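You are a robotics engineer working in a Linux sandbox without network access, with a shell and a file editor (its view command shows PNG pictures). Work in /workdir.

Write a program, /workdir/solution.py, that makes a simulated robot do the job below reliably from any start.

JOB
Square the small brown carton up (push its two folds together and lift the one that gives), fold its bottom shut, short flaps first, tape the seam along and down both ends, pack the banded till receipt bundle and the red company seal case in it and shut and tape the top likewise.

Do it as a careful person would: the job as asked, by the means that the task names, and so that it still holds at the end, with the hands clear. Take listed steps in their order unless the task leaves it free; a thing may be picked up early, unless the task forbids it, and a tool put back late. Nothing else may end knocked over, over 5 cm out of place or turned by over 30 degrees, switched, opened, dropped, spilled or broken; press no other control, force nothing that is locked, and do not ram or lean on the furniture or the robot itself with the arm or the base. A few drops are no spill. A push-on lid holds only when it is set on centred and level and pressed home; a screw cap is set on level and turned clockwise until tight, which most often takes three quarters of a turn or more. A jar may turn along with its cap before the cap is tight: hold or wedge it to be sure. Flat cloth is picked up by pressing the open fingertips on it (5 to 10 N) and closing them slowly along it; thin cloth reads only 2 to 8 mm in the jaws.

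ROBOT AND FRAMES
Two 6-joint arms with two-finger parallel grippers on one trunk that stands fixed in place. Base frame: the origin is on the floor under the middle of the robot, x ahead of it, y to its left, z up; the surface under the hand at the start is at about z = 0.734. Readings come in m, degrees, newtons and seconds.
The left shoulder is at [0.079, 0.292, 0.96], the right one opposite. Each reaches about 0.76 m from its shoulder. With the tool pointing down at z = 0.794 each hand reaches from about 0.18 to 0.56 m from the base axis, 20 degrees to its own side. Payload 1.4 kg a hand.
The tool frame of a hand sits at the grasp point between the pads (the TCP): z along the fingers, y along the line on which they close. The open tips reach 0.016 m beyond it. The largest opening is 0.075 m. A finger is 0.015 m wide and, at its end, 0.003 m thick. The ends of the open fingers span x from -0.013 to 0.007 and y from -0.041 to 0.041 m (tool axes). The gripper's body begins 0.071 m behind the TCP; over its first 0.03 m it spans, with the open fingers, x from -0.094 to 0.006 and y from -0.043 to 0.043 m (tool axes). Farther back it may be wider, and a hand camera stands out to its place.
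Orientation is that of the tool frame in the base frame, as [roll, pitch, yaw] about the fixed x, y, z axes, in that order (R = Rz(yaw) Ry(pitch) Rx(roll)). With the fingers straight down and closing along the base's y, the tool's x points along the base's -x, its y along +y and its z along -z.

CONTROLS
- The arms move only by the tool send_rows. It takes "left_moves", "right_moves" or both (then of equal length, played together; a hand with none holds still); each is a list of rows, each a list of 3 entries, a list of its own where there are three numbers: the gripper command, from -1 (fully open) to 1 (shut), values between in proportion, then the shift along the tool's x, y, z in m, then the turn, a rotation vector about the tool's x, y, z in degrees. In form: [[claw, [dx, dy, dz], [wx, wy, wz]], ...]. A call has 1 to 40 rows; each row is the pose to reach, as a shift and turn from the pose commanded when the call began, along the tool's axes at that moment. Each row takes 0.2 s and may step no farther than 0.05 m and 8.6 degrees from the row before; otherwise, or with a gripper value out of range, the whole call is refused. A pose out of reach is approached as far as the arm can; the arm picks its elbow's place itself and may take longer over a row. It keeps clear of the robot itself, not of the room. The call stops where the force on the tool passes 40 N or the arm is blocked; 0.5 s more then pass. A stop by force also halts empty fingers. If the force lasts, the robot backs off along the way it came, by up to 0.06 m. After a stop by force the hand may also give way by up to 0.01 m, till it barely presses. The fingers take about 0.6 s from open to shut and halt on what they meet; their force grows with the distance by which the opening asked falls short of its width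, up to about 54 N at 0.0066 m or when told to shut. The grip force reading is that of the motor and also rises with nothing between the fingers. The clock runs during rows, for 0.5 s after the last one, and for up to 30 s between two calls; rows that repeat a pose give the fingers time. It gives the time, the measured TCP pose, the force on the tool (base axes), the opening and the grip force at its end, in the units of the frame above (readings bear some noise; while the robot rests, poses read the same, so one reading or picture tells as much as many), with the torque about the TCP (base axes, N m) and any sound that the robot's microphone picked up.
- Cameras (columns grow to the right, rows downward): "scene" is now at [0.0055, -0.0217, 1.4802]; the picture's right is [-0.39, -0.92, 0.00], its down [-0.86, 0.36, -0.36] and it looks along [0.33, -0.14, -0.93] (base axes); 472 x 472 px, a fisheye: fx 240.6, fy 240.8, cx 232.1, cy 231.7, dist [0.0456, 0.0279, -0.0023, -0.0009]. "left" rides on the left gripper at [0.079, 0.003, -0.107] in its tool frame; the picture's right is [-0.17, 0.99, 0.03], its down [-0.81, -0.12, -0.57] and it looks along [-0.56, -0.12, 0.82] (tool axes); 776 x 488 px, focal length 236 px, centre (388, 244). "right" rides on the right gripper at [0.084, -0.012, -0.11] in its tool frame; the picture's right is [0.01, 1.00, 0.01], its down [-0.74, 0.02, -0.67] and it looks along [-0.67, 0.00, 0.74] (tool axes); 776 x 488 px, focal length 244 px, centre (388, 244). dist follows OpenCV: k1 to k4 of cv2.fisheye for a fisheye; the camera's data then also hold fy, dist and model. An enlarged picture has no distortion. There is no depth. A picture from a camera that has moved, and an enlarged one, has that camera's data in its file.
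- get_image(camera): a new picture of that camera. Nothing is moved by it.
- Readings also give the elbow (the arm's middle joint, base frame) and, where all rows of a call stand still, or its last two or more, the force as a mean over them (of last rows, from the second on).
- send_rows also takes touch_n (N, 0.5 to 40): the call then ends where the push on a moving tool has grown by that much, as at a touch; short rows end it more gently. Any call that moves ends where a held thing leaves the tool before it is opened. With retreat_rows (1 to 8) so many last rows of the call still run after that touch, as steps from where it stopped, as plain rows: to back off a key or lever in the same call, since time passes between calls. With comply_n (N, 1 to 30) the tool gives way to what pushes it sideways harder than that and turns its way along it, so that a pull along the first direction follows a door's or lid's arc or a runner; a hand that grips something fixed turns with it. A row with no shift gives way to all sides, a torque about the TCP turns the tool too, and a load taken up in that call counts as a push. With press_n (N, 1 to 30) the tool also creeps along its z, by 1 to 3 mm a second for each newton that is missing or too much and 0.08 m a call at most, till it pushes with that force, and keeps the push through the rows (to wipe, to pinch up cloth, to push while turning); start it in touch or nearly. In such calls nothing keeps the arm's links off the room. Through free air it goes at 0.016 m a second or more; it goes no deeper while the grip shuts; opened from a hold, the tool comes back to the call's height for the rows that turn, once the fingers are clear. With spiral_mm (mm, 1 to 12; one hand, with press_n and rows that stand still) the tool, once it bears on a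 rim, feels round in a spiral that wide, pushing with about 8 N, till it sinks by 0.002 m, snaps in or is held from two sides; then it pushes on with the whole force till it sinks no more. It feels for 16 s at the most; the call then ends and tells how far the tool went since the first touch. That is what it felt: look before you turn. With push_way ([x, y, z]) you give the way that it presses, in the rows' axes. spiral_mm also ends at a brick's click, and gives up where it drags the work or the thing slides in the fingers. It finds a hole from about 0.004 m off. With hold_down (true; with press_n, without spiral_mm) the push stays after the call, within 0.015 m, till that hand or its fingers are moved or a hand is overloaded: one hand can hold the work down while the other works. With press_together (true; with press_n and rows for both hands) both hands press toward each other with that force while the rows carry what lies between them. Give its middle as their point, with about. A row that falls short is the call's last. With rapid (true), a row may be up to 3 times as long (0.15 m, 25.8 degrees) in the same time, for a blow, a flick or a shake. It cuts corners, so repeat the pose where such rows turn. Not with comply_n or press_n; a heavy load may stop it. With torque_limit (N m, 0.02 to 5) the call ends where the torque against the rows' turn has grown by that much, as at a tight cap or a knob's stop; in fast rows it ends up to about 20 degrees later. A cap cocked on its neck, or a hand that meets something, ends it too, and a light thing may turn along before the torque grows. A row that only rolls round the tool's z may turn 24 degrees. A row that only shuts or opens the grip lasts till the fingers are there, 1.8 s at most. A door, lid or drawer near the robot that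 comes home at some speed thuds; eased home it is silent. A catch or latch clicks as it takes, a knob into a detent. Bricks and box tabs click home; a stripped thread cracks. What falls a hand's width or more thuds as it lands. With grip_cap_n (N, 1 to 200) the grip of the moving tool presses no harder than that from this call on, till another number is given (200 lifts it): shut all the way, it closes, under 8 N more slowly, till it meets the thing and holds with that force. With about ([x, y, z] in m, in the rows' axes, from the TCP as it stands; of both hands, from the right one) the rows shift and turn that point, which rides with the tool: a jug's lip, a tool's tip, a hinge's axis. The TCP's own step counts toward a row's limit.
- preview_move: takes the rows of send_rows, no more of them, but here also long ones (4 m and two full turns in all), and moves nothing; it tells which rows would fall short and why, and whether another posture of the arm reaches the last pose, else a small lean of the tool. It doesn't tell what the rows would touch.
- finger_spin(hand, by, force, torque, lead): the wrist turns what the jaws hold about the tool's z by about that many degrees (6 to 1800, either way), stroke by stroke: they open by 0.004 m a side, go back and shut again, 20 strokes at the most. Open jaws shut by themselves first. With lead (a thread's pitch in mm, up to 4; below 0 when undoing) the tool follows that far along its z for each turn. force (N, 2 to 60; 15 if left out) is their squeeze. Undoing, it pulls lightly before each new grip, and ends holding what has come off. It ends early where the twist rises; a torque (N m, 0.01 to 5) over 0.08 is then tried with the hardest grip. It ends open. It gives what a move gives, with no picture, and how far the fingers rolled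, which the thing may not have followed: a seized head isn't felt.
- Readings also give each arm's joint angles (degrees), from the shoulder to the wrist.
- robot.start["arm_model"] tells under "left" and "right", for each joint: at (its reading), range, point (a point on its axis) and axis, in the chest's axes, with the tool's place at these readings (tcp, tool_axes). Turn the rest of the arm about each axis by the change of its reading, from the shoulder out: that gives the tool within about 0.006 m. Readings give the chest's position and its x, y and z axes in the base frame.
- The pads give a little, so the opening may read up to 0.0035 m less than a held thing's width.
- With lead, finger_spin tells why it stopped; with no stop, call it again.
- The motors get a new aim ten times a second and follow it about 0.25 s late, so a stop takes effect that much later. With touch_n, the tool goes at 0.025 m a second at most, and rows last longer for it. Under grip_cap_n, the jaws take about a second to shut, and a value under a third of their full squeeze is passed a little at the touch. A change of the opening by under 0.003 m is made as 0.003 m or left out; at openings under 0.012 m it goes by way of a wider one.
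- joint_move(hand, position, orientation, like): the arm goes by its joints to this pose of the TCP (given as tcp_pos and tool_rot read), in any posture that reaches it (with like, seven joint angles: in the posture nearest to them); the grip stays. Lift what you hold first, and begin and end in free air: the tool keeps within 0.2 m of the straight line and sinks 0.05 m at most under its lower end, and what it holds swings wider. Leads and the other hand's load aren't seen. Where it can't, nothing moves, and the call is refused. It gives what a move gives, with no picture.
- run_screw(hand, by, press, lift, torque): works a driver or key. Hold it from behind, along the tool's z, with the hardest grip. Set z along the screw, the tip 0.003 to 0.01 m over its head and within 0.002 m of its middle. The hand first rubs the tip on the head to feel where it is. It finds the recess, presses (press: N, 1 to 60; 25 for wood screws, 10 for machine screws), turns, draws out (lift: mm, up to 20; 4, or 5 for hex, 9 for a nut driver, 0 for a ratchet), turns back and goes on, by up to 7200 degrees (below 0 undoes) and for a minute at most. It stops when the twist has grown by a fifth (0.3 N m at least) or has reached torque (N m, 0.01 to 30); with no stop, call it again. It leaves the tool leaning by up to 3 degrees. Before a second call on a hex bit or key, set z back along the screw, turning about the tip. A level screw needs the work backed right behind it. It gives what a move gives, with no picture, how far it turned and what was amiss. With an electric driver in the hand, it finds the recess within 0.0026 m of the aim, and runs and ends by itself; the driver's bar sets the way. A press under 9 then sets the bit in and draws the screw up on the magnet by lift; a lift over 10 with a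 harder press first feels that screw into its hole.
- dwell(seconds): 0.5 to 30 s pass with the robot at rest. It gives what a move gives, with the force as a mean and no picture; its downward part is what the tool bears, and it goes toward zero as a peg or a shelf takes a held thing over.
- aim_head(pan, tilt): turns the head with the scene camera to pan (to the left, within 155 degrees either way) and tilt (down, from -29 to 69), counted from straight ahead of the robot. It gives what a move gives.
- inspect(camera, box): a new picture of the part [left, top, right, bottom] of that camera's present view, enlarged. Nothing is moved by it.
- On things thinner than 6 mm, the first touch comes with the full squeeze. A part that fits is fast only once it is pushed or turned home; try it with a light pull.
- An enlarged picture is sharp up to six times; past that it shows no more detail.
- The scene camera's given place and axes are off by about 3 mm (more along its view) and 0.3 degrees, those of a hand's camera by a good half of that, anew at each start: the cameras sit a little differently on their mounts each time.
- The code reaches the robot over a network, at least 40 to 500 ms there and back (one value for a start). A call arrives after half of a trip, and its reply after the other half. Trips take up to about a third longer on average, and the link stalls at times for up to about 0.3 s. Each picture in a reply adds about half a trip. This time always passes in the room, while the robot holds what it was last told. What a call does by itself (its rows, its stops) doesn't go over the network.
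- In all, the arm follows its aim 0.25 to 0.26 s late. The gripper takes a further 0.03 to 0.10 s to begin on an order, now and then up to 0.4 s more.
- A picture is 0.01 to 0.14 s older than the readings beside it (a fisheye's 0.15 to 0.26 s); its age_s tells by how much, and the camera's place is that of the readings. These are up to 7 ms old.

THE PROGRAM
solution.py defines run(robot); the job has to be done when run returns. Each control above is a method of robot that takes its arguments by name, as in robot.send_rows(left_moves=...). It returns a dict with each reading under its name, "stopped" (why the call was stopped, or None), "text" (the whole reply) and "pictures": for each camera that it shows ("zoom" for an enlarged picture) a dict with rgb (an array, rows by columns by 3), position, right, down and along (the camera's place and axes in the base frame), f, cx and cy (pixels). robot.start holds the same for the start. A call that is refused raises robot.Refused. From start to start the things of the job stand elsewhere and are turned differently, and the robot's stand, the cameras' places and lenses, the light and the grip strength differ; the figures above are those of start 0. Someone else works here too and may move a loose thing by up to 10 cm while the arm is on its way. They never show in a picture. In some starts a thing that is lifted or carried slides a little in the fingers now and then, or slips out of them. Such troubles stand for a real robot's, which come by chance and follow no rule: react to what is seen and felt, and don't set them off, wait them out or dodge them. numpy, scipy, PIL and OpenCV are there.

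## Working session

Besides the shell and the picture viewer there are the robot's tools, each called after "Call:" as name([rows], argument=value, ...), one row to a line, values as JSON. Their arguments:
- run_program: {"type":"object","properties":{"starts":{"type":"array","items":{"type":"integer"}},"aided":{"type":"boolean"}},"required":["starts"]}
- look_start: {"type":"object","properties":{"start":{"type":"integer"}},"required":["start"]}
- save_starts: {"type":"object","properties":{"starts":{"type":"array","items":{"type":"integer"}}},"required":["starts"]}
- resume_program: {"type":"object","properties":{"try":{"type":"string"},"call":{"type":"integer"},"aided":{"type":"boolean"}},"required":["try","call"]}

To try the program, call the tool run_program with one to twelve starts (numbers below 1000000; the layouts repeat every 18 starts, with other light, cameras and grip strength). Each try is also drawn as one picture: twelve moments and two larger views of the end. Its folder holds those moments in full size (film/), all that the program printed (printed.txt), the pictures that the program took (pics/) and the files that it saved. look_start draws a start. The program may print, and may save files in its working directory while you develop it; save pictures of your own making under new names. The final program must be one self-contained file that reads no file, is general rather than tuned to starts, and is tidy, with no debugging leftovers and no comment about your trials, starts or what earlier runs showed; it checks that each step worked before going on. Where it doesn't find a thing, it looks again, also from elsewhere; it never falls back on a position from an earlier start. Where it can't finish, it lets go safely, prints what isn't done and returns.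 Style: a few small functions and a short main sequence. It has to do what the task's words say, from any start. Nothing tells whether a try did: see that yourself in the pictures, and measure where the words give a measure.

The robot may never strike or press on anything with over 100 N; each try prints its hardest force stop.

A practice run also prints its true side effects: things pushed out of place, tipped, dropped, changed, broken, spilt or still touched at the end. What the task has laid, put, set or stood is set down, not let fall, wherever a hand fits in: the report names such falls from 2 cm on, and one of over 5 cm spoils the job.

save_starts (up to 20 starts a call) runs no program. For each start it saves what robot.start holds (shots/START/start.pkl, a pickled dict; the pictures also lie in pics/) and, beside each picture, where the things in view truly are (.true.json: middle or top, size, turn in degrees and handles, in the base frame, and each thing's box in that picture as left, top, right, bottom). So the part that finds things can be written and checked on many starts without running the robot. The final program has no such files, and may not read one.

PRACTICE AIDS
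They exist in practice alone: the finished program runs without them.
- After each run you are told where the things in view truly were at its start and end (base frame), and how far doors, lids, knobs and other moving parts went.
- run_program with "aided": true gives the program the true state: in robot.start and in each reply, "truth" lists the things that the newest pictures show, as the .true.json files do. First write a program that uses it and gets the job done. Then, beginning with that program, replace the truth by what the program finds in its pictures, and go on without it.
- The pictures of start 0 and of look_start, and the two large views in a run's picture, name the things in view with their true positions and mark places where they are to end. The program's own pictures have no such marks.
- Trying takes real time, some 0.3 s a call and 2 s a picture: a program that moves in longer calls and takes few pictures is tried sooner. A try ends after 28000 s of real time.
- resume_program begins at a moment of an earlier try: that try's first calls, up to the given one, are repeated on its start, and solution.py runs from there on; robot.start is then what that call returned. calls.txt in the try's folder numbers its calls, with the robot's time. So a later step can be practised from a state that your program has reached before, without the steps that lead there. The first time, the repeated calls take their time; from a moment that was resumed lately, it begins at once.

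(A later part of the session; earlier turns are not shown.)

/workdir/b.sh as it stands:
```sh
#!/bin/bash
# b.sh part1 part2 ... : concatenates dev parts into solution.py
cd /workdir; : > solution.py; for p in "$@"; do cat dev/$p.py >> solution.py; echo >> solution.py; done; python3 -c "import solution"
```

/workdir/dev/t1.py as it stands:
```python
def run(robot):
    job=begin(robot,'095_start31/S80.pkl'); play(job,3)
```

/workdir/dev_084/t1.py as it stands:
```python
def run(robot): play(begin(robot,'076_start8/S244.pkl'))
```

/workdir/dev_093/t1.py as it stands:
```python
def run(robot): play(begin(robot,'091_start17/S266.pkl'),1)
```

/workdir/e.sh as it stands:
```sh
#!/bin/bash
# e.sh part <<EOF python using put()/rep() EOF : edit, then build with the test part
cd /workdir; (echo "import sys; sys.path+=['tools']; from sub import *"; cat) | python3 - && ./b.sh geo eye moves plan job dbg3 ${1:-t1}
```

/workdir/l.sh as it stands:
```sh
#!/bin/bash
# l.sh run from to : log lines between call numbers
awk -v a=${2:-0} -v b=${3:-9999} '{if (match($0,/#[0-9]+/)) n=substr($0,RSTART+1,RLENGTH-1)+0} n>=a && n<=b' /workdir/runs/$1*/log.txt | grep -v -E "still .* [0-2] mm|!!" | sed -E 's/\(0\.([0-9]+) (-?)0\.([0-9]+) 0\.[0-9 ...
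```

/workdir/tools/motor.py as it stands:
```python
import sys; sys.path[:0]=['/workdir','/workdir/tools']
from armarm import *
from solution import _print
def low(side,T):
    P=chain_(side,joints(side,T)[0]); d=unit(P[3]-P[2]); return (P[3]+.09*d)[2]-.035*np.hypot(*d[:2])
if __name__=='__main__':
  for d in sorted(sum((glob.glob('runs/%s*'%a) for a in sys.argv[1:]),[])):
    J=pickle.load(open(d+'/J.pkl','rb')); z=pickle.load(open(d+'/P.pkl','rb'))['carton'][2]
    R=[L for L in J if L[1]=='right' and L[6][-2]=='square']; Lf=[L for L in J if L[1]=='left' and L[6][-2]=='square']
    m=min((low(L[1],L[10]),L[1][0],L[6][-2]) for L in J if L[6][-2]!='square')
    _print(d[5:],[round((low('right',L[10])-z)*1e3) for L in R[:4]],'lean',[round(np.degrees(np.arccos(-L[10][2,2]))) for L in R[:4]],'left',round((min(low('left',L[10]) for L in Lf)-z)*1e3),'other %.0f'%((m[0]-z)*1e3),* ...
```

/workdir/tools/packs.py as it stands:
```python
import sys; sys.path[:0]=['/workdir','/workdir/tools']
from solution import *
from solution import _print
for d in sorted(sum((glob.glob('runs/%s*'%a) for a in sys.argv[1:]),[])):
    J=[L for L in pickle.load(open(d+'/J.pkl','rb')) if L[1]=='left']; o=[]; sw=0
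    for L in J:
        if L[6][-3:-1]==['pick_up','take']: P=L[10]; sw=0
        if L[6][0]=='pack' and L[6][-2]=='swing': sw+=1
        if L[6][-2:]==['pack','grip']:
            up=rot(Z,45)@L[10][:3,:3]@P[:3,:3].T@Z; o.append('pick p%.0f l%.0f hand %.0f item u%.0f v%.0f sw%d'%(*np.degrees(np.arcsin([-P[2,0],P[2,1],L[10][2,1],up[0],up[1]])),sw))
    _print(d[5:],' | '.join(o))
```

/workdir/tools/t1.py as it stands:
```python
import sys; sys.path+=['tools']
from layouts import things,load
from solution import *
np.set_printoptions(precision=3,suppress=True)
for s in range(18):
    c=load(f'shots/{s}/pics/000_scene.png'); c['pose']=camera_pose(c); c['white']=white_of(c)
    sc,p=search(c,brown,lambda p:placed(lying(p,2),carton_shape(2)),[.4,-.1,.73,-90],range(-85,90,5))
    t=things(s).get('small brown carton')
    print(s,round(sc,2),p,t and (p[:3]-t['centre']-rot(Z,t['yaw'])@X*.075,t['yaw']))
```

```bash
cd /workdir && cat dev/eye.py
```

```text
# ---------------------------------------------------------------- shapes

LONG, SHORT, CARD, FLAP, TOP = 0.21, 0.15, 0.0037, 0.0765, 0.053
FRONT, RIGHT, BACK, LEFT = range(4)
HINGES, INWARD = (0.0505, 0.0468, 0.0505, 0.0468), (-1, -1, 1, 1)
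TABLE = 0.734
CASE_SIDES = 0.3, 0.85  # the part of the rounded case's height that shows in its outline
ROLLER = np.array([0.1415, -0.051, 0.029])

# The middle of a thing, the height that it rests on and its turn. A carton stands at tip 0 and lies at tip 90;
# skew is the angle between its walls; the rest are the angles of its upper (or near) flaps and of the others.
Carton = namedtuple('Carton', 'x y z yaw tip skew front right back left under', defaults=(90, 2, 0, 0, 0, 0, 0))
Gun = namedtuple('Gun', 'x y z yaw')
Tray = namedtuple('Tray', 'x y z yaw length width height', defaults=(0, 0.26, 0.23, 0.013))
Bundle = namedtuple('Bundle', Tray._fields, defaults=(0, 0.124, 0.054, 0.042))
Case = namedtuple('Case', Tray._fields, defaults=(0, 0.095, 0.034, 0.028))


def name_of(thing):
    return type(thing).__name__.lower()


def ground(thing):
    return pose(thing[:3], rot(Z, thing.yaw))


def is_at(thing, place, distance, turn):
    return np.all(np.less(gap(ground(thing), ground(place)), (distance, turn)))


def between(a, b, t):
    return type(a)(*np.add(a, t * np.subtract(b, a)))


def placed(thing, place, **changes):
    return thing._make(place[:4] + thing[4:])._replace(**changes)


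def block(corner, *edges):
    return corner + np.array(list(product((0, 1), repeat=3))) @ np.array(edges)


def ring(radius, height):
    """Points round the axis of the gun's roll."""
    return np.array([[0.036 + radius * np.cos(a), 0.008 + radius * np.sin(a), height] for a in np.radians(range(0, 360, 15))])


def middle(carton):
    """The pose of the carton's middle: x runs along its seams, z toward its upper flaps."""
    tip, skew, under = np.radians([carton.tip, carton.skew, carton.under])
    height = (CARD + SHORT / 2 * np.sin(skew)) * abs(np.sin(tip)) + (TOP + 0.074 * np.cos(under)) * np.cos(tip)
    return ground(carton) @ pose(Z * height, rot(X, carton.tip))


def hinge(carton, flap):
    """The pose of the middle of a flap's crease, with x along it."""
    R, sign = rot(Z, carton.skew), INWARD[flap]
    wall = pose(-X * sign * LONG / 2, R) if flap % 2 else pose(R[:, 0] * sign * SHORT / 2)
    return middle(carton) @ wall @ pose([0, sign * CARD / 2, HINGES[flap]])


def carton_shape(carton):
    pieces = []
    for flap, (width, half, angle) in enumerate(zip((LONG, SHORT) * 2, HINGES, carton[6:10])):
        T, panel = hinge(carton, flap), block([-0.5, -CARD / 2, 0], X, Y * CARD, Z)
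        pieces.append(at(T, panel * [width + 0.003, 1, -2 * half]))
        for drop, turn in ((0, angle), (2 * half, 180 - carton.under)):
            pieces.append(at(T @ pose(-Z * drop, rot(X, INWARD[flap] * turn)), panel * [width - 0.004, 1, FLAP]))
    return pieces


def shape(thing):
    """The corners of the convex pieces that make up a thing."""
    if isinstance(thing, Carton):
        return carton_shape(thing)
    if not isinstance(thing, Gun):
        low, high = CASE_SIDES if isinstance(thing, Case) else (0, 1)
        return [at(ground(thing), block([-0.5, -0.5, low], X, Y, Z * (high - low)) * thing[4:])]
    roll = [*ring(0.054, 0.005), *ring(0.054, 0.053)]
    handle = block([-0.1535, -0.029, 0.016], X * 0.12, Y * 0.022, Z * 0.026)
    return [at(ground(thing), roll), at(ground(thing), handle)]


# ---------------------------------------------------------------- pictures

CELL = 0.004
GRID = np.stack(np.meshgrid(np.arange(0.0, 0.95, CELL), np.arange(-0.95, 0.65, CELL), indexing='ij'), -1)


def camera_pose(picture):
    return pose(picture['position'], np.column_stack([picture[k] for k in ('right', 'down', 'along')]))


def project(picture, points):
    x, y, z = np.moveaxis(at(inv(picture['pose']), points), -1, 0)
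    scale = 1 / np.maximum(z, 0.01)
    if picture.get('model') == 'fisheye':
        angle = np.arctan2(np.hypot(x, y), z)
        scale = angle * np.polyval([*picture['dist'][::-1], 1], angle ** 2) / (np.hypot(x, y) + 1e-9)
    return np.stack([picture['cx'] - 0.5 + picture['f'] * scale * x,
                     picture['cy'] - 0.5 + picture.get('fy', picture['f']) * scale * y], -1)


def sample(image, pixels):
    return cv2.remap(image, pixels.astype(np.float32), None, cv2.INTER_LINEAR)


def white_of(picture):
    pixels = picture['rgb'].reshape(-1, 3)
    least = pixels.min(1)
    return np.median(pixels[least >= np.percentile(least, 95)], 0)


def tints(picture):
    """Per pixel: how much redder than green, how much greener than blue, how bright."""
    rgb = cv2.GaussianBlur((picture['rgb'] / picture['white']).astype(np.float32), (0, 0), 0.7)
    r, g, b = np.moveaxis(np.log(rgb + 0.04), -1, 0)
    return r - g, g - b, rgb.mean(-1)


def all_of(*tests):
    return np.float32(np.clip(0.5 + np.min(tests, 0) / 0.16, 0, 1))


def brown(picture):
    red, yellow, _ = tints(picture)
    return all_of(red + 0.05, yellow - 0.15, yellow - red + 0.1)


def green(picture):
    red, yellow, _ = tints(picture)
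    return all_of(-red - 0.08, yellow + 0.05)


def fiery(picture):
    red, yellow, _ = tints(picture)
    return all_of(np.maximum(red - 0.33, (yellow - 0.75) / 3))


def pale(picture):
    red, yellow, light = tints(picture)
    return all_of(0.35 - red, 0.3 - yellow, light - 0.25, np.maximum(red + 0.1, light - 0.7))


def deep_red(picture):
    return all_of((tints(picture)[0] - picture['red'] - 0.27) / 2)


def colour_of(thing):
    return {Carton: brown, Gun: fiery, Tray: fiery, Bundle: pale, Case: deep_red}[type(thing)]


def silhouette(size, pixel_sets):
    mask = np.zeros(size[:2], np.uint8)
    for pixels in pixel_sets:
        cv2.fillConvexPoly(mask, cv2.convexHull(np.round(pixels).astype(np.int32)), 1)
    return mask


def opened(mask, size):
    return cv2.morphologyEx(np.uint8(mask), cv2.MORPH_OPEN, np.ones((size, size))) > 0


def covered_by(picture, pieces):
    return silhouette(picture['rgb'].shape, [project(picture, piece) for piece in pieces]) > 0


def from_above(picture, image, level):
    return sample(image, project(picture, np.dstack([GRID, np.full(GRID.shape[:2], level)])))


def cells(points):
    return (points[..., :2] - GRID[0, 0])[..., ::-1] / CELL


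def shadows(picture, thing):
    """The cells of the table that the corners of a thing hide from the camera."""
    eye = picture['pose'][:3, 3]
    return [cells(eye + (p - eye) * (thing.z - eye[2]) / (p[:, 2:] - eye[2])) for p in shape(thing)]


def search(picture, guess, turns, radius):
    """The thing, turned and moved by about the radius at most, to where on the table it covers its colour best."""
    seen, height, found = from_above(picture, colour_of(guess)(picture), guess.z), picture['pose'][2, 3], []
    seen *= cv2.dilate(table_top(picture, guess.z)[0], np.ones((41, 41)))
    seen *= np.clip(2 - np.linalg.norm(GRID - guess[:2], axis=-1) / radius, 0, 1)
    for turn in turns:
        thing = guess._replace(yaw=guess.yaw + turn)
        pieces = shadows(picture, thing)
        corner = np.vstack(pieces).min(0) - 5
        mask = silhouette((np.vstack(pieces).max(0) - corner + 6).astype(int)[::-1], [p - corner for p in pieces])
        pattern = (2.0 * mask - cv2.dilate(mask, np.ones((9, 9)))).astype(np.float32)
        _, score, _, spot = cv2.minMaxLoc(cv2.matchTemplate(seen, pattern, cv2.TM_CCORR))
        dy, dx = (spot - corner) * CELL * (height - np.vstack(shape(thing))[:, 2].mean()) / (height - thing.z)
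        found.append((score / mask.sum(), thing._replace(x=thing.x + dx, y=thing.y + dy)))
    return max(found)[1]


def table_top(picture, level):
    """The cells of the whole table top, and those where it is bare."""
    bare, red = opened(from_above(picture, green(picture), level) > 0.5, 3), from_above(picture, tints(picture)[0], level)
    parts = cv2.connectedComponents(np.uint8(opened(bare & (red * bare.sum() < red[bare].sum() / 2), 9)))[1]
    sizes = np.bincount(parts[parts > 0], minlength=1)
    large = np.argwhere(sizes[parts] > sizes.max() / 5)
    if not len(large):
        raise Trouble('the table is not in view')
    return silhouette(bare.shape, [large[:, ::-1]]), bare


def outline(picture, pieces):
    """Points on the rim of the shape as it is seen: weights of its corners, and outward normals."""
    pixels = [project(picture, piece) for piece in pieces]
    mask, corners, first = silhouette(picture['rgb'].shape, pixels), np.vstack(pixels), 0
    pick, weights, normals = np.eye(len(corners)), [], []
    for piece in pixels:
        hull = first + cv2.convexHull(piece.astype(np.float32), returnPoints=False)[:, 0]
        first += len(piece)
        for a, b in zip(hull, np.roll(hull, -1)):
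            edge = corners[b] - corners[a]
            count = min(int(np.hypot(*edge) / 6 + 0.3), 100)
            weights += [pick[a] + (pick[b] - pick[a]) * (k + 0.5) / count for k in range(count)]
            normals += [unit(edge[::-1] * [1, -1] + 1e-9)] * count
    weights, normals = np.array(weights), np.array(normals)
    outer = sample(1 - mask, (weights @ corners + 2 * normals)[None])[0] > 0
    return weights[outer], normals[outer]


def edges(picture, seen, pieces, reach):
    """Where the colour ends, near each point of the shape's rim that shows such an end."""
    weights, normals = outline(picture, pieces)
    points, steps = project(picture, weights @ np.vstack(pieces)), np.arange(-reach - 4, reach + 5)
    profile = sample(seen, points[:, None] + normals[:, None] * steps[:, None])
    last = np.clip(np.cumsum(profile - 0.5, 1).argmax(1), 3, len(steps) - 5)
    near = np.take_along_axis(profile, last[:, None] + np.arange(-3, 5), 1)
    clear = near[:, :3].mean(1) - near[:, -3:].mean(1) > 0.4
    offsets = steps[last] - 1.5 + near[:, 2:6].sum(1)
    return weights[clear], normals[clear], (points + normals * offsets[:, None])[clear], len(points)


def refine(scene, colour, guess, spread, reaches, more=lambda views: []):
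    """Fits numbers, within about their spread of the guess, till the rim of the pieces lies on that of the colour
    in all views; scene(numbers) gives the views and the pieces. Also gives the share of the rim that then does."""
    def errors(x):
        views, pieces = scene(x)
        return np.concatenate([*(((project(view, weights @ np.vstack(pieces)) - targets) * normals).sum(1)
                                 for view, (weights, normals, targets, _) in zip(views, found)), more(views)])

    x, seen = np.array(guess, float), [colour(view) for view in scene(guess)[0]]
    free = np.flatnonzero(spread)
    steps = np.diag(spread)[free]
    for reach in reaches:
        views, pieces = scene(x)
        found = [edges(view, s, pieces, reach) for view, s in zip(views, seen)]
        miss, change = errors(x), np.zeros(len(free))
        slope = np.array([errors(x + step / 100) - miss for step in steps]) * 100
        for _ in range(10):
            trust = slope * 0.1 / (1 + ((miss + change @ slope) * 5 / reach) ** 2)
            change = -np.linalg.solve(trust @ slope.T + np.eye(len(free)), trust @ miss + (x - guess)[free] / steps.sum(1))
        x += change @ steps
    return x, (abs(errors(x)[:sum(len(f[0]) for f in found)]) < 3).sum() / max(1, sum(f[3] for f in found))


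def leeway(thing):
    """How far each number of a thing may be off."""
    spread = [0.03, 0.03, 0, 12]
    if isinstance(thing, Carton):
        return spread + [0, 15 * (thing.skew > 5 and not thing.under)] + ([0] * 5 if thing.tip else [8, 1, 8 * (thing.back < 30), 1, 0])
    return (spread + [0.006, 0.003, 0.002])[:len(thing)]


def fit(picture, guess):
    """How well the guess is borne out, the share of the thing's rim that is seen, and the thing as it lies."""
    def scene(x):
        return [picture], shape(guess._make(x))

    x, share = refine(scene, colour_of(guess), np.array(guess), leeway(guess), (60, 45, 30, 20, 12, 8, 6))
    return share - np.linalg.norm((x - guess)[:4] / [1, 1, 1, 300]), share, guess._make(x)


def like_spots(pictures):
    """Spots that two pictures show alike: the numbers of the two pictures, and the ray to the spot in each."""
    marks = [cv2.SIFT_create(1500).detectAndCompute(p['rgb'], None) for p in pictures]
    rays = [[unit([k.pt[0] + 0.25 - p['cx'], k.pt[1] + 0.25 - p['cy'], p['f']]) for k in keys]
            for p, (keys, _) in zip(pictures, marks)]
    spots = [((i, j), (rays[i][best.queryIdx], rays[j][best.trainIdx]))
             for i, j in combinations(range(len(pictures)), 2)
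             for best, second in cv2.BFMatcher().knnMatch(marks[i][1], marks[j][1], k=2)
             if best.distance < 0.7 * second.distance]
    pairs, rays = map(np.array, zip(*spots))
    off_the_hand = np.linalg.norm(rays[:, 0] - rays[:, 1], axis=1) > 0.02
    return pairs[off_the_hand], rays[off_the_hand]


def ray_misses(views, pairs, rays):
    """By how much the two rays to each spot miss each other, in thirds of a pixel."""
    poses = np.array([view['pose'] for view in views])[pairs]
    rays = np.einsum('nkij,nkj->nki', poses[..., :3, :3], rays)
    normals = np.cross(poses[:, :1, :3, 3] - poses[:, 1:, :3, 3], rays)
    return 720 * (normals[:, 0] * rays[:, 1]).sum(1) / (np.linalg.norm(normals, axis=(1, 2)) + 1e-9)


class Eye:
    """The three cameras, with their poses corrected."""

    def __init__(self, rig):
        self.rig, self.robot = rig, rig.robot
        self.robot.aim_head(pan=-15, tilt=60)
        rig.last = self.robot.dwell(seconds=1)
        self.wide = {name: self.robot.get_image(camera=name)['pictures'][name] for name in ('scene', *SIDES)}
        self.mount = {s: inv(rig.reading(s)) @ camera_pose(self.wide[s]) for s in SIDES}
        self.white = {name: white_of(picture) for name, picture in self.wide.items()}
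        self.error, self.red = {name: np.zeros(6) for name in self.wide}, 0

    def corrected(self, picture):
        name = picture['name']
        T = self.rig.where(name, picture['angles']) @ self.mount[name] if name in SIDES else camera_pose(picture)
        error = nudge(self.error[name])
        T = T @ error if name in SIDES else pose(T[:3, 3]) @ error @ pose(R=T[:3, :3])
        return dict(picture, pose=T, white=self.white[name], red=self.red)

    def picture(self, name='scene'):
        self.rig.last = self.robot.dwell(seconds=0.5)
        picture = self.robot.get_image(camera=name)['pictures'][name]
        return self.corrected(dict(picture, name=name, angles=name in SIDES and self.rig.angles(name)))

    def zoom(self, *things):
        wide = self.wide['scene']
        pixels = project(dict(wide, pose=camera_pose(wide)), np.vstack(sum(map(shape, things), [])))
        half = max(np.ptp(pixels, axis=0).max() * 0.56 + 8, 45)
        centre = np.clip((pixels.min(0) + pixels.max(0)) / 2, half, len(wide['rgb']) - 1 - half)
        reply = self.robot.inspect(camera='scene', box=[int(v) for v in (*(centre - half), *(centre + half))])
        return self.corrected(dict(reply['pictures']['zoom'], name='scene'))

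    def outlooks(self, side, thing):
        """Postures from which a hand's camera sees a flat thing."""
        corners = np.vstack(shape(thing))
        for ahead, aside, roll, distance in product((-0.2, 0.15, 0.5, 1), (-1.5, -1, -0.5, 0, 0.5, 1),
                                                    range(60, 301, 30), (0.26, 0.31, 0.38)):
            R = axes([ahead, aside, -1], rot(Z, roll) @ X)
            view = R @ unit([-0.45, 0, 1])
            T = pose(thing[:3] - view * distance - R @ self.mount[side][:3, 3], R)
            pixels = project(dict(self.wide[side], pose=T @ self.mount[side]), corners)
            if view[2] < -0.5 and (pixels > 0).all(1).mean() > 0.85 and margin(side, T) > 10 and T[2, 3] > thing.z + 0.12:
                yield joints(side, T)[0]

    def look_round(self, side, thing, count):
        """Pictures of a thing from a hand's camera, in postures as unlike as may be."""
        choices, chosen, pictures = list(self.outlooks(side, thing)), [PARKED[side]], []
        while len(chosen) <= min(count, len(choices)):
            chosen.append(max(choices, key=lambda q: np.linalg.norm(q - np.array(chosen), axis=1).min()))
        for q in sorted(chosen[1:], key=lambda q: q[5]):
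            with suppress(Trouble):
                self.rig.swing(**{side: tool(side, q)})
            pictures.append(self.picture(side))
        self.rig.park(side)
        return pictures

    def overviews(self):
        """Pictures of the table: from the head, then from either hand."""
        yield self.picture()
        for side, pan in zip(SIDES, (-25, 25)):
            self.rig.swing(**{side: tool(side, [pan, 5, 85, 75, 0, 0])})
            picture = self.picture(side)
            self.rig.park(side)
            yield picture

    def find(self, guesses, turns):
        """The likeliest of the guesses, fitted to the thing as it is now. Where none fits, the table is searched."""
        searches = ([search(picture, guess, turns, 0.25) for guess in guesses] for picture in self.overviews())
        for found in chain([guesses], searches):
            picture = self.zoom(*found)
            _, share, thing = max(fit(picture, guess) for guess in found)
            note('find', picture, found, thing, share)
            if share > 0.6:
                return thing
        raise Trouble(f'the {name_of(thing)} is not to be seen as it should be')

    def still_there(self, thing):
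        _, share, seen = fit(self.zoom(thing), thing)
        note('still', share, seen, thing)
        return share > 0.25 and is_at(seen, thing, 0.005, 3)

    def true_grip(self, grip):
        """The right hand's pose on the gun, which may have sagged or slid in the fingers, as the roll's red hub shows it."""
        def held(x):
            return pose([*x[:2], 0]) @ grip @ pose(R=rot(Y, x[2]))

        def scene(x):
            return [dict(picture, pose=held(x) @ self.mount['right'])], [ring(0.037, 0.055)]

        def hub(view):
            red = tints(view)[0]
            return all_of((red - 0.7 * np.median(red[covered_by(view, [ring(0.03, 0.055)])])) / 3)

        picture = self.picture('right')
        x, share = refine(scene, hub, np.zeros(3), [0.01, 0.003, 8], (40, 25, 12, 6))
        note('grip', x, share, picture)
        return held(x * [1, 0, 1]) if share > 0.4 else grip

    def balance(self, pictures, carton):
        """Sets each camera's white by the colour of the card."""
        for name in self.white:
            card = [p['rgb'][covered_by(p, shape(carton))] for p in pictures if p['name'] == name]
            self.white[name] = np.median(np.vstack(card), 0) / [0.88, 0.76, 0.53]

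    def calibrate(self, pictures, carton):
        """Finds the errors of the arms and cameras, and the table's height, from pictures of the flat carton."""
        def scene(x):
            self.rig.error.update(left=x[4:13], right=x[13:22])
            self.error.update(left=x[22:28], right=x[28:34], scene=x[34:40])
            return [self.corrected(p) for p in pictures], shape(Carton(*x[:4]))

        self.balance(pictures, carton)
        spots, arm = like_spots(pictures), [3] * 6 + [0.008, 0.005, 0.004]
        spread = np.r_[0.02, 0.02, 0.012, 5, arm, arm, np.repeat([1.2, 0.12, 1.2, 0.12, 2.5, 0.25], 3)]
        x, share = refine(scene, brown, np.r_[carton[:4], np.zeros(36)], spread, (70, 50, 30, 14, 8, 5),
                          lambda views: ray_misses(views, *spots))
        scene(x)
        return Carton(*x[:4]), share
```

```bash
cd /workdir && sed -i 's/S80/S82/' dev/t1.py && ./e.sh t1 </dev/null && echo ok
```

```text
ok
```

Call:
resume_program(try="095_start31", call=82, aided=true)

```text
start 31: the program ran to its end; ended at 356 s after 47 calls; force stops 0; side effects: none; picture: runs/096_start31/film.png
truly, at the start (base frame, m): small brown carton middle [0.501, -0.122, 0.74], turned -102.0 degrees; banded till receipt bundle middle [0.462, 0.118, 0.762], turned 135.0 degrees; small brown carton inside top [0.458, -0.113, 0.817], turned -102.0 degrees; red company seal case middle [0.538, 0.187, 0.755], turned -95.0 degrees; small brown carton back bottom flap middle [0.382, -0.249, 0.749], turned to 0.0 degrees (shut 90.0, open 0.0); small brown carton right bottom flap middle [0.38, -0.28, 0.743], turned to -0.0 degrees (shut 90.0, open 0.0); small brown carton front bottom flap middle [0.415, -0.103, 0.74], turned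 to 0.0 degrees (shut 90.0, open 0.0); small brown carton back wall middle [0.469, -0.269, 0.749], turned to 178.0 degrees (shut 90.0, open 0.0); small brown carton left bottom flap middle [0.425, -0.074, 0.747], turned to 0.0 degrees (shut 90.0, open 0.0); small brown carton left wall middle [0.508, -0.093, 0.747], turned to 2.0 degrees (shut 90.0, open 0.0); small brown carton back top flap middle [0.556, -0.288, 0.749], turned to 0.0 degrees (shut 90.0, open 0.0); small brown carton front top flap middle [0.588, -0.141, 0.74], turned to 0.0 degrees (shut 90.0, open 0.0); small brown carton left top flap middle [0.591, -0.111, 0.747], turned to 0.0 degrees (shut 90.0, open 0.0); outgoing goods tray middle [0.482, 0.189, 0.744], turned -61.0 degrees; red tape gun middle [0.592, -0.464, 0.767], turned -10.0 degrees
truly, at the end (base frame, m): small brown carton middle [0.372, -0.193, 0.865], turned -44.0 degrees; banded till receipt bundle middle [0.463, 0.12, 0.763], turned 135.0 degrees; small brown carton inside top [0.426, -0.138, 0.909], turned -44.0 degrees; red company seal case middle [0.538, 0.187, 0.755], turned -95.0 degrees; small brown carton front bottom flap middle [0.372, -0.193, 0.954], turned to 0.2 degrees (shut 90.0, open 0.0); red tape gun middle [0.452, -0.609, 0.767], turned 30.0 degrees
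truly, parts that move: small brown carton back bottom flap turns from 90 (shut) to 0 (open) degrees: 0 at the start, -12.6 to 0 on the way, -6.6 at the end; small brown carton right bottom flap turns from 90 (shut) to 0 (open) degrees: -0 at the start, -0 to 0.9 on the way, 0.6 at the end; small brown carton front bottom flap turns from 90 (shut) to 0 (open) degrees: 0 at the start, 0 to 0.2 on the way, 0.2 at the end; small brown carton back wall turns from 90 (shut) to 0 (open) degrees: 178 at the start, 45.3 to 178 on the way, 91.1 at the end; small brown carton left bottom flap turns from 90 (shut) to 0 (open) degrees: 0 at the start, 0 to 0 on the way, 0 at the end; small brown carton left wall turns from 90 (shut) to 0 (open) degrees: 2 at the start, 2 to 134.7 on the way, 88.9 at the end; small brown carton back top flap turns from 90 (shut) to 0 (open) degrees: 0 at the start, 0 to 0.3 on the way, 0.3 at the end; small brown carton front top flap turns from 90 (shut) to 0 (open) degrees: 0 at the start, 0 to 3.4 on the way, 1.3 at the end
#129 OK
```

```bash
cd /workdir && ./l.sh 096 && python3 tools/motor.py 096_start31 2>&1 | tail -5
```

```text
 #86 see 1.00 (485 -196 -103 90 2 0 0 0 0 0) | 
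 #91 see 1.00 (460 -183 -94 90 2 0 0 0 0 0) | 
 #96 see 1.00 (445 -182 -102 90 2 0 0 0 0 0) | 
 square 13 [-187. -9. -1.] [167. -5. 52.] span 358 lag 37
 square 15 [-187. -9. -1.] [163. -7. 53.] span 354 lag 40
 #107 see 0.87 (446 -188 -100 90 58 0 0 0 0 0) | RW=58 [ 0.446 -0.187 0.805] y-100.0 t0
=== #107 t=288 2 stand
 #108 see 0.92 (445 -188 -100 90 58 0 0 0 0 0) | RW=58 [ 0.446 -0.187 0.805] y-100.0 t0
 #118 see 0.93 (433 -146 -43 0 59 -1 0 -8 0 0) | 
=== #118 t=320 3 make_true
 #119 see 0.91 (433 -146 -43 0 59 -1 0 -8 1 0) | 
 #129 see 0.95 (426 -139 -44 0 87 -0 1 -6 1 0) | 
=== #129 t=356 4 fold_shut
#129 OK
Traceback (most recent call last):
  File "/workdir/tools/motor.py", line 8, in <module>
    J=pickle.load(open(d+'/J.pkl','rb')); z=pickle.load(open(d+'/P.pkl','rb'))['carton'][2]
                                                        ~~~~^^^^^^^^^^^^^^^^^
FileNotFoundError: [Errno 2] No such file or directory: 'runs/096_start31/P.pkl'
```

```bash
cd /workdir && ./e.sh all </dev/null && echo built
```

```text
built
```

Call:
run_program(starts=[49,42,53,38,18,26], aided=true)

```text
start 49: the program ran to its end; ended at 1011 s after 444 calls; force stops 0; side effects: none; picture: runs/097_start49/film.png
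truly, at the start (base frame, m): small brown carton middle [0.501, -0.122, 0.74], turned -102.0 degrees; banded till receipt bundle middle [0.462, 0.118, 0.762], turned 135.0 degrees; small brown carton inside top [0.458, -0.113, 0.817], turned -102.0 degrees; red company seal case middle [0.538, 0.187, 0.755], turned -95.0 degrees; small brown carton back bottom flap middle [0.382, -0.249, 0.749], turned to 0.0 degrees (shut 90.0, open 0.0); small brown carton right bottom flap middle [0.38, -0.28, 0.743], turned to -0.0 degrees (shut 90.0, open 0.0); small brown carton front bottom flap middle [0.415, -0.103, 0.74], turned to 0.0 degrees (shut 90.0, open 0.0); small brown carton left bottom flap middle [0.425, -0.074, 0.747], turned to 0.0 degrees (shut 90.0, open 0.0); small brown carton back wall middle [0.469, -0.269, 0.749], turned to 178.0 degrees (shut 90.0, open 0.0); small brown carton left wall middle [0.508, -0.093, 0.747], turned to 2.0 degrees (shut 90.0, open 0.0); small brown carton back top flap middle [0.556, -0.288, 0.749], turned to 0.0 degrees (shut 90.0, open 0.0); small brown carton front top flap middle [0.588, -0.141, 0.74], turned to 0.0 degrees (shut 90.0, open 0.0); small brown carton left top flap middle [0.591, -0.111, 0.747], turned to 0.0 degrees (shut 90.0, open 0.0); outgoing goods tray middle [0.482, 0.189, 0.744], turned -61.0 degrees; red tape gun middle [0.592, -0.464, 0.767], turned -10.0 degrees
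truly, at the end (base frame, m): small brown carton middle [0.487, -0.085, 0.791], turned -45.0 degrees; red company seal case middle [0.427, -0.137, 0.796], turned -132.0 degrees
truly, parts that move: small brown carton back bottom flap turns from 90 (shut) to 0 (open) degrees: 0 at the start, -13 to 90.4 on the way, 90 at the end; small brown carton right bottom flap turns from 90 (shut) to 0 (open) degrees: -0 at the start, -0 to 162.2 on the way, 89.8 at the end; small brown carton front bottom flap turns from 90 (shut) to 0 (open) degrees: 0 at the start, -4.4 to 90.4 on the way, 90.1 at the end; small brown carton left bottom flap turns from 90 (shut) to 0 (open) degrees: 0 at the start, 0 to 162.1 on the way, 90.1 at the end; small brown carton back wall turns from 90 (shut) to 0 (open) degrees: 178 at the start, 45.5 to 178 on the way, 92.6 at the end; small brown carton left wall turns from 90 (shut) to 0 (open) degrees: 2 at the start, 2 to 134.5 on the way, 87.4 at the end; small brown carton back top flap turns from 90 (shut) to 0 (open) degrees: 0 at the start, -0.4 to 90.4 on the way, 90.3 at the end; small brown carton front top flap turns from 90 (shut) to 0 (open) degrees: 0 at the start, -13.4 to 90.4 on the way, 90.4 at the end
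#444 OK

start 42: the program ran to its end; ended at 1125 s after 460 calls; force stops 0; side effects: none; picture: runs/097_start42/film.png
truly, at the start (base frame, m): small brown carton middle [0.521, -0.214, 0.738], turned -116.0 degrees; banded till receipt bundle middle [0.489, 0.04, 0.76], turned 49.0 degrees; small brown carton inside top [0.48, -0.195, 0.815], turned -116.0 degrees; red company seal case middle [0.599, 0.024, 0.754], turned -120.0 degrees; small brown carton back bottom flap middle [0.376, -0.311, 0.747], turned to 0.0 degrees (shut 90.0, open 0.0); small brown carton back wall middle [0.456, -0.349, 0.747], turned to 178.0 degrees (shut 90.0, open 0.0); small brown carton front bottom flap middle [0.441, -0.176, 0.738], turned to 0.0 degrees (shut 90.0, open 0.0); small brown carton left bottom flap middle [0.457, -0.15, 0.744], turned to 0.0 degrees (shut 90.0, open 0.0); small brown carton back top flap middle [0.536, -0.388, 0.747], turned to 0.0 degrees (shut 90.0, open 0.0); small brown carton left wall middle [0.534, -0.187, 0.744], turned to 2.0 degrees (shut 90.0, open 0.0); small brown carton front top flap middle [0.601, -0.253, 0.738], turned to 0.0 degrees (shut 90.0, open 0.0); small brown carton left top flap middle [0.61, -0.224, 0.744], turned to 0.0 degrees (shut 90.0, open 0.0); red tape gun middle [0.524, -0.588, 0.765], turned 19.0 degrees
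truly, at the end (base frame, m): small brown carton middle [0.486, -0.1, 0.789], turned -44.0 degrees; red company seal case middle [0.433, -0.167, 0.794], turned 47.0 degrees
truly, parts that move: small brown carton back bottom flap turns from 90 (shut) to 0 (open) degrees: 0 at the start, -14 to 90.4 on the way, 90 at the end; small brown carton back wall turns from 90 (shut) to 0 (open) degrees: 178 at the start, 50.6 to 178 on the way, 92.6 at the end; small brown carton front bottom flap turns from 90 (shut) to 0 (open) degrees: 0 at the start, -4.5 to 90.4 on the way, 90 at the end; small brown carton left bottom flap turns from 90 (shut) to 0 (open) degrees: 0 at the start, 0 to 161.5 on the way, 90.6 at the end; small brown carton back top flap turns from 90 (shut) to 0 (open) degrees: 0 at the start, -0.9 to 90.4 on the way, 90.4 at the end; small brown carton left wall turns from 90 (shut) to 0 (open) degrees: 2 at the start, 2 to 129.4 on the way, 87.4 at the end; small brown carton front top flap turns from 90 (shut) to 0 (open) degrees: 0 at the start, -14.7 to 90.4 on the way, 90.4 at the end; small brown carton left top flap turns from 90 (shut) to 0 (open) degrees: 0 at the start, -1.4 to 162 on the way, 94.6 at the end
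#79   !! ["right hand out of reach, approached as far as the arm can: row 1 (row 1: the arm can't take that pose from this posture; short by 0.0 m and 3.0 degrees)"] ['carry_gun:1258', 'set_gun:912', 'grip:263']
#124 PUSHED ds tray [ 2. 18.  0.] -4.0 since 123
#124 PUSHED  bundle [ 0. 22.  0.] -5.0 since 123
#124 PUSHED al case [-1. 14.  0.] -5.0 since 123
#245   !! ["right hand out of reach, approached as far as the arm can: row 1 (row 1: the arm can't take that pose from this posture; short by 0.0 m and 4.0 degrees)"] ['use_gun:1343', 'set_gun:912', 'grip:263']
#345 PUSHED ds tray [1. 6. 0.] -2.0 since 327
#436   !! ["right hand out of reach, approached as far as the arm can: row 1 (row 1: the arm can't take that pose from this posture; short by 0.0 m and 3.0 degrees)"] ['use_gun:1343', 'set_gun:912', 'grip:263']
#460 OK

start 53: the program ran to its end; ended at 1277 s after 486 calls; force stops 0; side effects: none; picture: runs/097_start53/film.png
truly, at the start (base frame, m): small brown carton middle [0.518, -0.227, 0.735], turned -129.0 degrees; banded till receipt bundle middle [0.57, 0.044, 0.758], turned 22.0 degrees; small brown carton inside top [0.483, -0.199, 0.812], turned -129.0 degrees; red company seal case middle [0.563, 0.125, 0.751], turned -142.0 degrees; small brown carton back bottom flap middle [0.354, -0.287, 0.745], turned to 0.0 degrees (shut 90.0, open 0.0); small brown carton right bottom flap middle [0.338, -0.313, 0.738], turned to -0.0 degrees (shut 90.0, open 0.0); small brown carton back wall middle [0.423, -0.343, 0.745], turned to 178.0 degrees (shut 90.0, open 0.0); small brown carton front bottom flap middle [0.449, -0.171, 0.735], turned to 0.0 degrees (shut 90.0, open 0.0); small brown carton left bottom flap middle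 [0.471, -0.15, 0.742], turned to 0.0 degrees (shut 90.0, open 0.0); small brown carton left wall middle [0.537, -0.204, 0.742], turned to 2.0 degrees (shut 90.0, open 0.0); small brown carton back top flap middle [0.492, -0.399, 0.745], turned to 0.0 degrees (shut 90.0, open 0.0); small brown carton front top flap middle [0.587, -0.283, 0.735], turned to 0.0 degrees (shut 90.0, open 0.0); small brown carton left top flap middle [0.603, -0.257, 0.742], turned to 0.0 degrees (shut 90.0, open 0.0)
truly, at the end (base frame, m): small brown carton middle [0.475, -0.101, 0.786], turned -44.0 degrees; red company seal case middle [0.418, -0.158, 0.791], turned -131.0 degrees
truly, parts that move: small brown carton back bottom flap turns from 90 (shut) to 0 (open) degrees: 0 at the start, -14.4 to 90.3 on the way, 90 at the end; small brown carton right bottom flap turns from 90 (shut) to 0 (open) degrees: -0 at the start, -0 to 164.1 on the way, 92.7 at the end; small brown carton back wall turns from 90 (shut) to 0 (open) degrees: 178 at the start, 50.5 to 178 on the way, 92.6 at the end; small brown carton front bottom flap turns from 90 (shut) to 0 (open) degrees: 0 at the start, -7.2 to 90.3 on the way, 90 at the end; small brown carton left bottom flap turns from 90 (shut) to 0 (open) degrees: 0 at the start, -0.3 to 164 on the way, 89.7 at the end; small brown carton left wall turns from 90 (shut) to 0 (open) degrees: 2 at the start, 2 to 129.5 on the way, 87.4 at the end; small brown carton back top flap turns from 90 (shut) to 0 (open) degrees: 0 at the start, -1.2 to 90.4 on the way, 90.4 at the end; small brown carton front top flap turns from 90 (shut) to 0 (open) degrees: 0 at the start, -15 to 90.4 on the way, 90.4 at the end
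#356 PUSHED ds tray [3. 2. 0.] 1.0 since 355
#366 PUSHED ds tray [4. 4. 0.] 0.0 since 358
#486 OK

start 38: the program ran to its end; ended at 1052 s after 453 calls; force stops 0; side effects: none; picture: runs/097_start38/film.png
truly, at the start (base frame, m): banded till receipt bundle middle [0.46, 0.186, 0.756], turned -115.0 degrees; small brown carton inside top [0.271, -0.144, 0.81], turned -108.0 degrees; red company seal case middle [0.357, 0.219, 0.75], turned 125.0 degrees; small brown carton left top flap middle [0.404, -0.154, 0.74], turned to 0.0 degrees (shut 90.0, open 0.0); small brown carton left wall middle [0.323, -0.129, 0.74], turned to 2.0 degrees (shut 90.0, open 0.0); small brown carton front top flap middle [0.399, -0.184, 0.734], turned to 0.0 degrees (shut 90.0, open 0.0); small brown carton back wall middle [0.269, -0.3, 0.743], turned to 178.0 degrees (shut 90.0, open 0.0); small brown carton left bottom flap middle [0.242, -0.103, 0.74], turned to 0.0 degrees (shut 90.0, open 0.0); small brown carton back top flap middle [0.353, -0.327, 0.743], turned to 0.0 degrees (shut 90.0, open 0.0); small brown carton front bottom flap middle [0.229, -0.131, 0.734], turned to 0.0 degrees (shut 90.0, open 0.0); small brown carton back bottom flap middle [0.184, -0.274, 0.743], turned to 0.0 degrees (shut 90.0, open 0.0); carton leaflet middle [0.661, -0.278, 0.865], turned -82.0 degrees; outgoing goods tray middle [0.411, 0.165, 0.738], turned 88.0 degrees
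truly, at the end (base frame, m): small brown carton middle [0.474, -0.097, 0.784], turned -46.0 degrees; red company seal case middle [0.412, -0.15, 0.79], turned -131.0 degrees; red tape gun middle [0.33, -0.603, 0.761], turned 12.0 degrees; small brown carton back wall middle [0.369, -0.209, 0.784], turned to 92.6 degrees (shut 90.0, open 0.0)
truly, parts that move: small brown carton left top flap turns from 90 (shut) to 0 (open) degrees: 0 at the start, -1.4 to 163.4 on the way, 93.9 at the end; small brown carton left wall turns from 90 (shut) to 0 (open) degrees: 2 at the start, 2 to 128.6 on the way, 87.4 at the end; small brown carton front top flap turns from 90 (shut) to 0 (open) degrees: 0 at the start, -13.3 to 90.4 on the way, 90.4 at the end; small brown carton back wall turns from 90 (shut) to 0 (open) degrees: 178 at the start, 51.4 to 178 on the way, 92.6 at the end; small brown carton left bottom flap turns from 90 (shut) to 0 (open) degrees: 0 at the start, 0 to 163.3 on the way, 89.7 at the end; small brown carton back top flap turns from 90 (shut) to 0 (open) degrees: 0 at the start, -0.3 to 90.4 on the way, 90.3 at the end; small brown carton front bottom flap turns from 90 (shut) to 0 (open) degrees: 0 at the start, -8.6 to 90.3 on the way, 90.1 at the end; small brown carton back bottom flap turns from 90 (shut) to 0 (open) degrees: 0 at the start, -14.3 to 90.4 on the way, 90 at the end
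#91 PUSHED leaflet [ 6. -1.  0.] -2.0 since 90
#448   !! ["right hand out of reach, approached as far as the arm can: row 1 (row 1: the arm can't take that pose from this posture; short by 0.0 m and 3.0 degrees)"] ['carry_gun:1258', 'set_gun:912', 'grip:263']
#453 OK

start 18: the program ran to its end; ended at 1110 s after 488 calls; force stops 0; side effects: none; picture: runs/097_start18/film.png
truly, at the start (base frame, m): small brown carton middle [0.494, -0.112, 0.736], turned -79.0 degrees; banded till receipt bundle middle [0.491, 0.178, 0.761], turned 153.0 degrees; small brown carton inside top [0.45, -0.12, 0.813], turned -79.0 degrees; red company seal case middle [0.581, 0.116, 0.753], turned -116.0 degrees; small brown carton back bottom flap middle [0.434, -0.276, 0.745], turned to 0.0 degrees (shut 90.0, open 0.0); small brown carton front bottom flap middle [0.406, -0.128, 0.736], turned to 0.0 degrees (shut 90.0, open 0.0); small brown carton left bottom flap middle [0.405, -0.098, 0.742], turned to 0.0 degrees (shut 90.0, open 0.0); small brown carton back wall middle [0.521, -0.259, 0.745], turned to 178.0 degrees (shut 90.0, open 0.0); small brown carton left wall middle [0.488, -0.082, 0.742], turned to 2.0 degrees (shut 90.0, open 0.0); red tape gun middle [0.486, -0.45, 0.763], turned 31.0 degrees; small brown carton back top flap middle [0.609, -0.243, 0.745], turned to 0.0 degrees (shut 90.0, open 0.0); small brown carton left top flap middle [0.572, -0.067, 0.742], turned to 0.0 degrees (shut 90.0, open 0.0); small brown carton front top flap middle [0.581, -0.095, 0.736], turned to 0.0 degrees (shut 90.0, open 0.0); outgoing goods tray middle [0.558, 0.192, 0.741], turned -117.0 degrees
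truly, at the end (base frame, m): small brown carton middle [0.479, -0.072, 0.787], turned -45.0 degrees; banded till receipt bundle middle [0.421, -0.133, 0.76], turned -133.0 degrees; red company seal case middle [0.413, -0.123, 0.797], turned -135.0 degrees; red tape gun middle [0.44, -0.595, 0.763], turned 29.0 degrees; small brown carton back top flap middle [0.376, -0.185, 0.875], turned to 0.6 degrees (shut 90.0, open 0.0)
truly, parts that move: small brown carton back bottom flap turns from 90 (shut) to 0 (open) degrees: 0 at the start, -13.9 to 90.6 on the way, 90 at the end; small brown carton front bottom flap turns from 90 (shut) to 0 (open) degrees: 0 at the start, -2.9 to 90.4 on the way, 90 at the end; small brown carton left bottom flap turns from 90 (shut) to 0 (open) degrees: 0 at the start, 0 to 162.7 on the way, 91.5 at the end; small brown carton back wall turns from 90 (shut) to 0 (open) degrees: 178 at the start, 45.2 to 178 on the way, 92.5 at the end; small brown carton left wall turns from 90 (shut) to 0 (open) degrees: 2 at the start, 2 to 134.8 on the way, 87.5 at the end; small brown carton back top flap turns from 90 (shut) to 0 (open) degrees: 0 at the start, 0 to 2.4 on the way, 0.6 at the end; small brown carton left top flap turns from 90 (shut) to 0 (open) degrees: 0 at the start, -1.4 to 105.3 on the way, 62.8 at the end; small brown carton front top flap turns from 90 (shut) to 0 (open) degrees: 0 at the start, -13.5 to 4.3 on the way, -9.9 at the end
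#342 fold: the flaps have not gone all the way
#367 fold: the flaps have not gone all the way
#392 fold: the flaps have not gone all the way
#417 fold: the flaps have not gone all the way
#454 fold: the flaps have not gone all the way
#479 fold: the flaps have not gone all the way
#488 TROUBLE in 9 fold_shut 6 tries have failed

start 26: the program ran to its end; ended at 1016 s after 443 calls; force stops 0; side effects: none; picture: runs/097_start26/film.png
truly, at the start (base frame, m): small brown carton middle [0.522, -0.103, 0.735], turned -100.0 degrees; banded till receipt bundle middle [0.523, 0.275, 0.758], turned 1.0 degrees; small brown carton inside top [0.478, -0.095, 0.811], turned -100.0 degrees; red company seal case middle [0.507, 0.179, 0.751], turned -95.0 degrees; red tape gun middle [0.561, -0.521, 0.762], turned -3.0 degrees; small brown carton right bottom flap middle [0.406, -0.265, 0.737], turned to -0.0 degrees (shut 90.0, open 0.0); small brown carton right wall middle [0.489, -0.28, 0.737], turned to 2.0 degrees (shut 90.0, open 0.0); small brown carton back bottom flap middle [0.407, -0.234, 0.744], turned to 0.0 degrees (shut 90.0, open 0.0); small brown carton back wall middle [0.495, -0.25, 0.744], turned to 178.0 degrees (shut 90.0, open 0.0); small brown carton back top flap middle [0.582, -0.266, 0.744], turned to 0.0 degrees (shut 90.0, open 0.0)
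truly, at the end (base frame, m): small brown carton middle [0.484, -0.092, 0.785], turned -44.0 degrees; red company seal case middle [0.427, -0.145, 0.794], turned -132.0 degrees
truly, parts that move: small brown carton right bottom flap turns from 90 (shut) to 0 (open) degrees: -0 at the start, -0 to 164.6 on the way, 90.8 at the end; small brown carton right wall turns from 90 (shut) to 0 (open) degrees: 2 at the start, 2 to 129.4 on the way, 87.4 at the end; small brown carton back bottom flap turns from 90 (shut) to 0 (open) degrees: 0 at the start, -14.3 to 90.5 on the way, 90.1 at the end; small brown carton back wall turns from 90 (shut) to 0 (open) degrees: 178 at the start, 50.6 to 178 on the way, 92.6 at the end; small brown carton back top flap turns from 90 (shut) to 0 (open) degrees: 0 at the start, -0.5 to 90.4 on the way, 90.3 at the end; small brown carton front bottom flap turns from 90 (shut) to 0 (open) degrees: 0 at the start, -6.8 to 90.4 on the way, 90 at the end; small brown carton left bottom flap turns from 90 (shut) to 0 (open) degrees: 0 at the start, 0 to 163.1 on the way, 89.7 at the end; small brown carton left wall turns from 90 (shut) to 0 (open) degrees: 2 at the start, 2 to 129.3 on the way, 87.4 at the end
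#443 OK
```

```bash
cd /workdir; ./l.sh 097_start18 255 400; python3 tools/packs.py 097_start49 097_start42 097_start53 097_start38 097_start18 097_start26
```

```text
 #256 see 0.87 (428 -158 -100 90 90 0 0 0 0 90) | RW=88
=== #256 t=635 7 stand
 #257 see 0.90 (428 -158 -100 90 90 0 0 0 0 90) | RW=88
 #267 see 0.92 (425 -142 -46 0 90 1 -0 -11 -0 90) | 
=== #267 t=662 8 pack_goods
 #273 see 0.94 (487 181 153 0.128 0.056 0.043) | ([0.491, 0.178, 0.761], 153.0, 0)
 #274 see 0.91 (425 -142 -46 0 90 1 -0 -11 -0 90) | 
 #278 hand 0.86 (486 181 332 0.128 0.056 0.043) [-1. -0. 0.] l e[-1 -1 -1] F[-11 5 -2] FTF=-11 RBF=92 RW=88 [ 0.433 -0.147 0.787] y-46.0
 #288 see 0.92 (425 -141 -46 0 90 1 -0 -11 -0 90) | 
 item ('banded', array([ 6., -8., 20.]), 90.0, 4) ('red co', array([-81., 289., 11.]), 110.0, 0)
 lane 0.36
 #292 see 0.85 (572 119 64 0.101 0.038 0.029) | ([0.581, 0.116, 0.753], -116.0, 0)
 #293 see 0.91 (424 -141 -46 0 90 1 -0 -11 -0 90) | 
 #297 hand 0.80 (573 118 64 0.097 0.035 0.028) [-0. -1. 0.] l e[2 0 4] F[-10 2 1] FTF=-11 RW=88 [ 0.432 -0.146 0.787] y-46.0
 #307 see 0.91 (425 -141 -46 0 90 1 -0 -11 -0 90) | 
 item ('banded', array([ 6., -8., 20.]), 90.0, 4) ('red co', array([ 2., -6., 57.]), 89.0, 4)
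 lane 0.37
=== #308 t=743 9 fold_shut
 #317 see 0.93 (426 -141 -47 0 90 1 -0 -11 20 90) | 
 #326 see 0.85 (433 -135 -48 0 90 1 19 -11 20 90) | 
 #327 see 0.88 (433 -135 -48 0 90 1 18 -11 20 90) | 
 tips [-75. -23. 30.] [ 97. -25. 15.] aim [-95. -22. 14.] lead [6. 2. 1.] [-1. 2. 1.]
#342 fold: the flaps have not gone all the way
 #351 see 0.80 (430 -126 -47 0 90 1 18 -11 20 90) | 
 #352 see 0.81 (430 -126 -47 0 90 1 18 -11 20 90) | 
 tips [-73. -23. 31.] [ 98. -23. 15.] aim [-95. -22. 14.] lead [ 6. 2. -0.] [3. 4. 1.]
#367 fold: the flaps have not gone all the way
 #376 see 0.82 (430 -126 -47 0 90 1 19 -11 20 90) | 
 #377 see 0.81 (430 -126 -47 0 90 1 19 -11 20 90) | 
 tips [-71. -23. 31.] [ 98. -24. 16.] aim [-95. -22. 14.] lead [6. 1. 0.] [3. 4. 1.]
#392 fold: the flaps have not gone all the way
097_start18 pick p0 l-0 hand -18 item u-17 v10 sw1 | pick p-10 l-18 hand -19 item u-2 v0 sw1
097_start26 pick p0 l0 hand -18 item u-18 v11 sw1 | pick p-10 l0 hand -17 item u-17 v0 sw1
097_start38 pick p-10 l-0 hand -17 item u-17 v1 sw1 | pick p-10 l-0 hand -19 item u-19 v1 sw1
097_start42 pick p-10 l0 hand -23 item u-23 v1 sw1 | pick p-9 l27 hand -22 item u-48 v0 sw1
097_start49 pick p0 l-0 hand -18 item u-18 v10 sw1 | pick p-10 l-0 hand -19 item u-18 v-1 sw1
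097_start53 pick p-10 l-1 hand -19 item u-19 v-0 sw1 | pick p-10 l-1 hand -21 item u-20 v0 sw1
```

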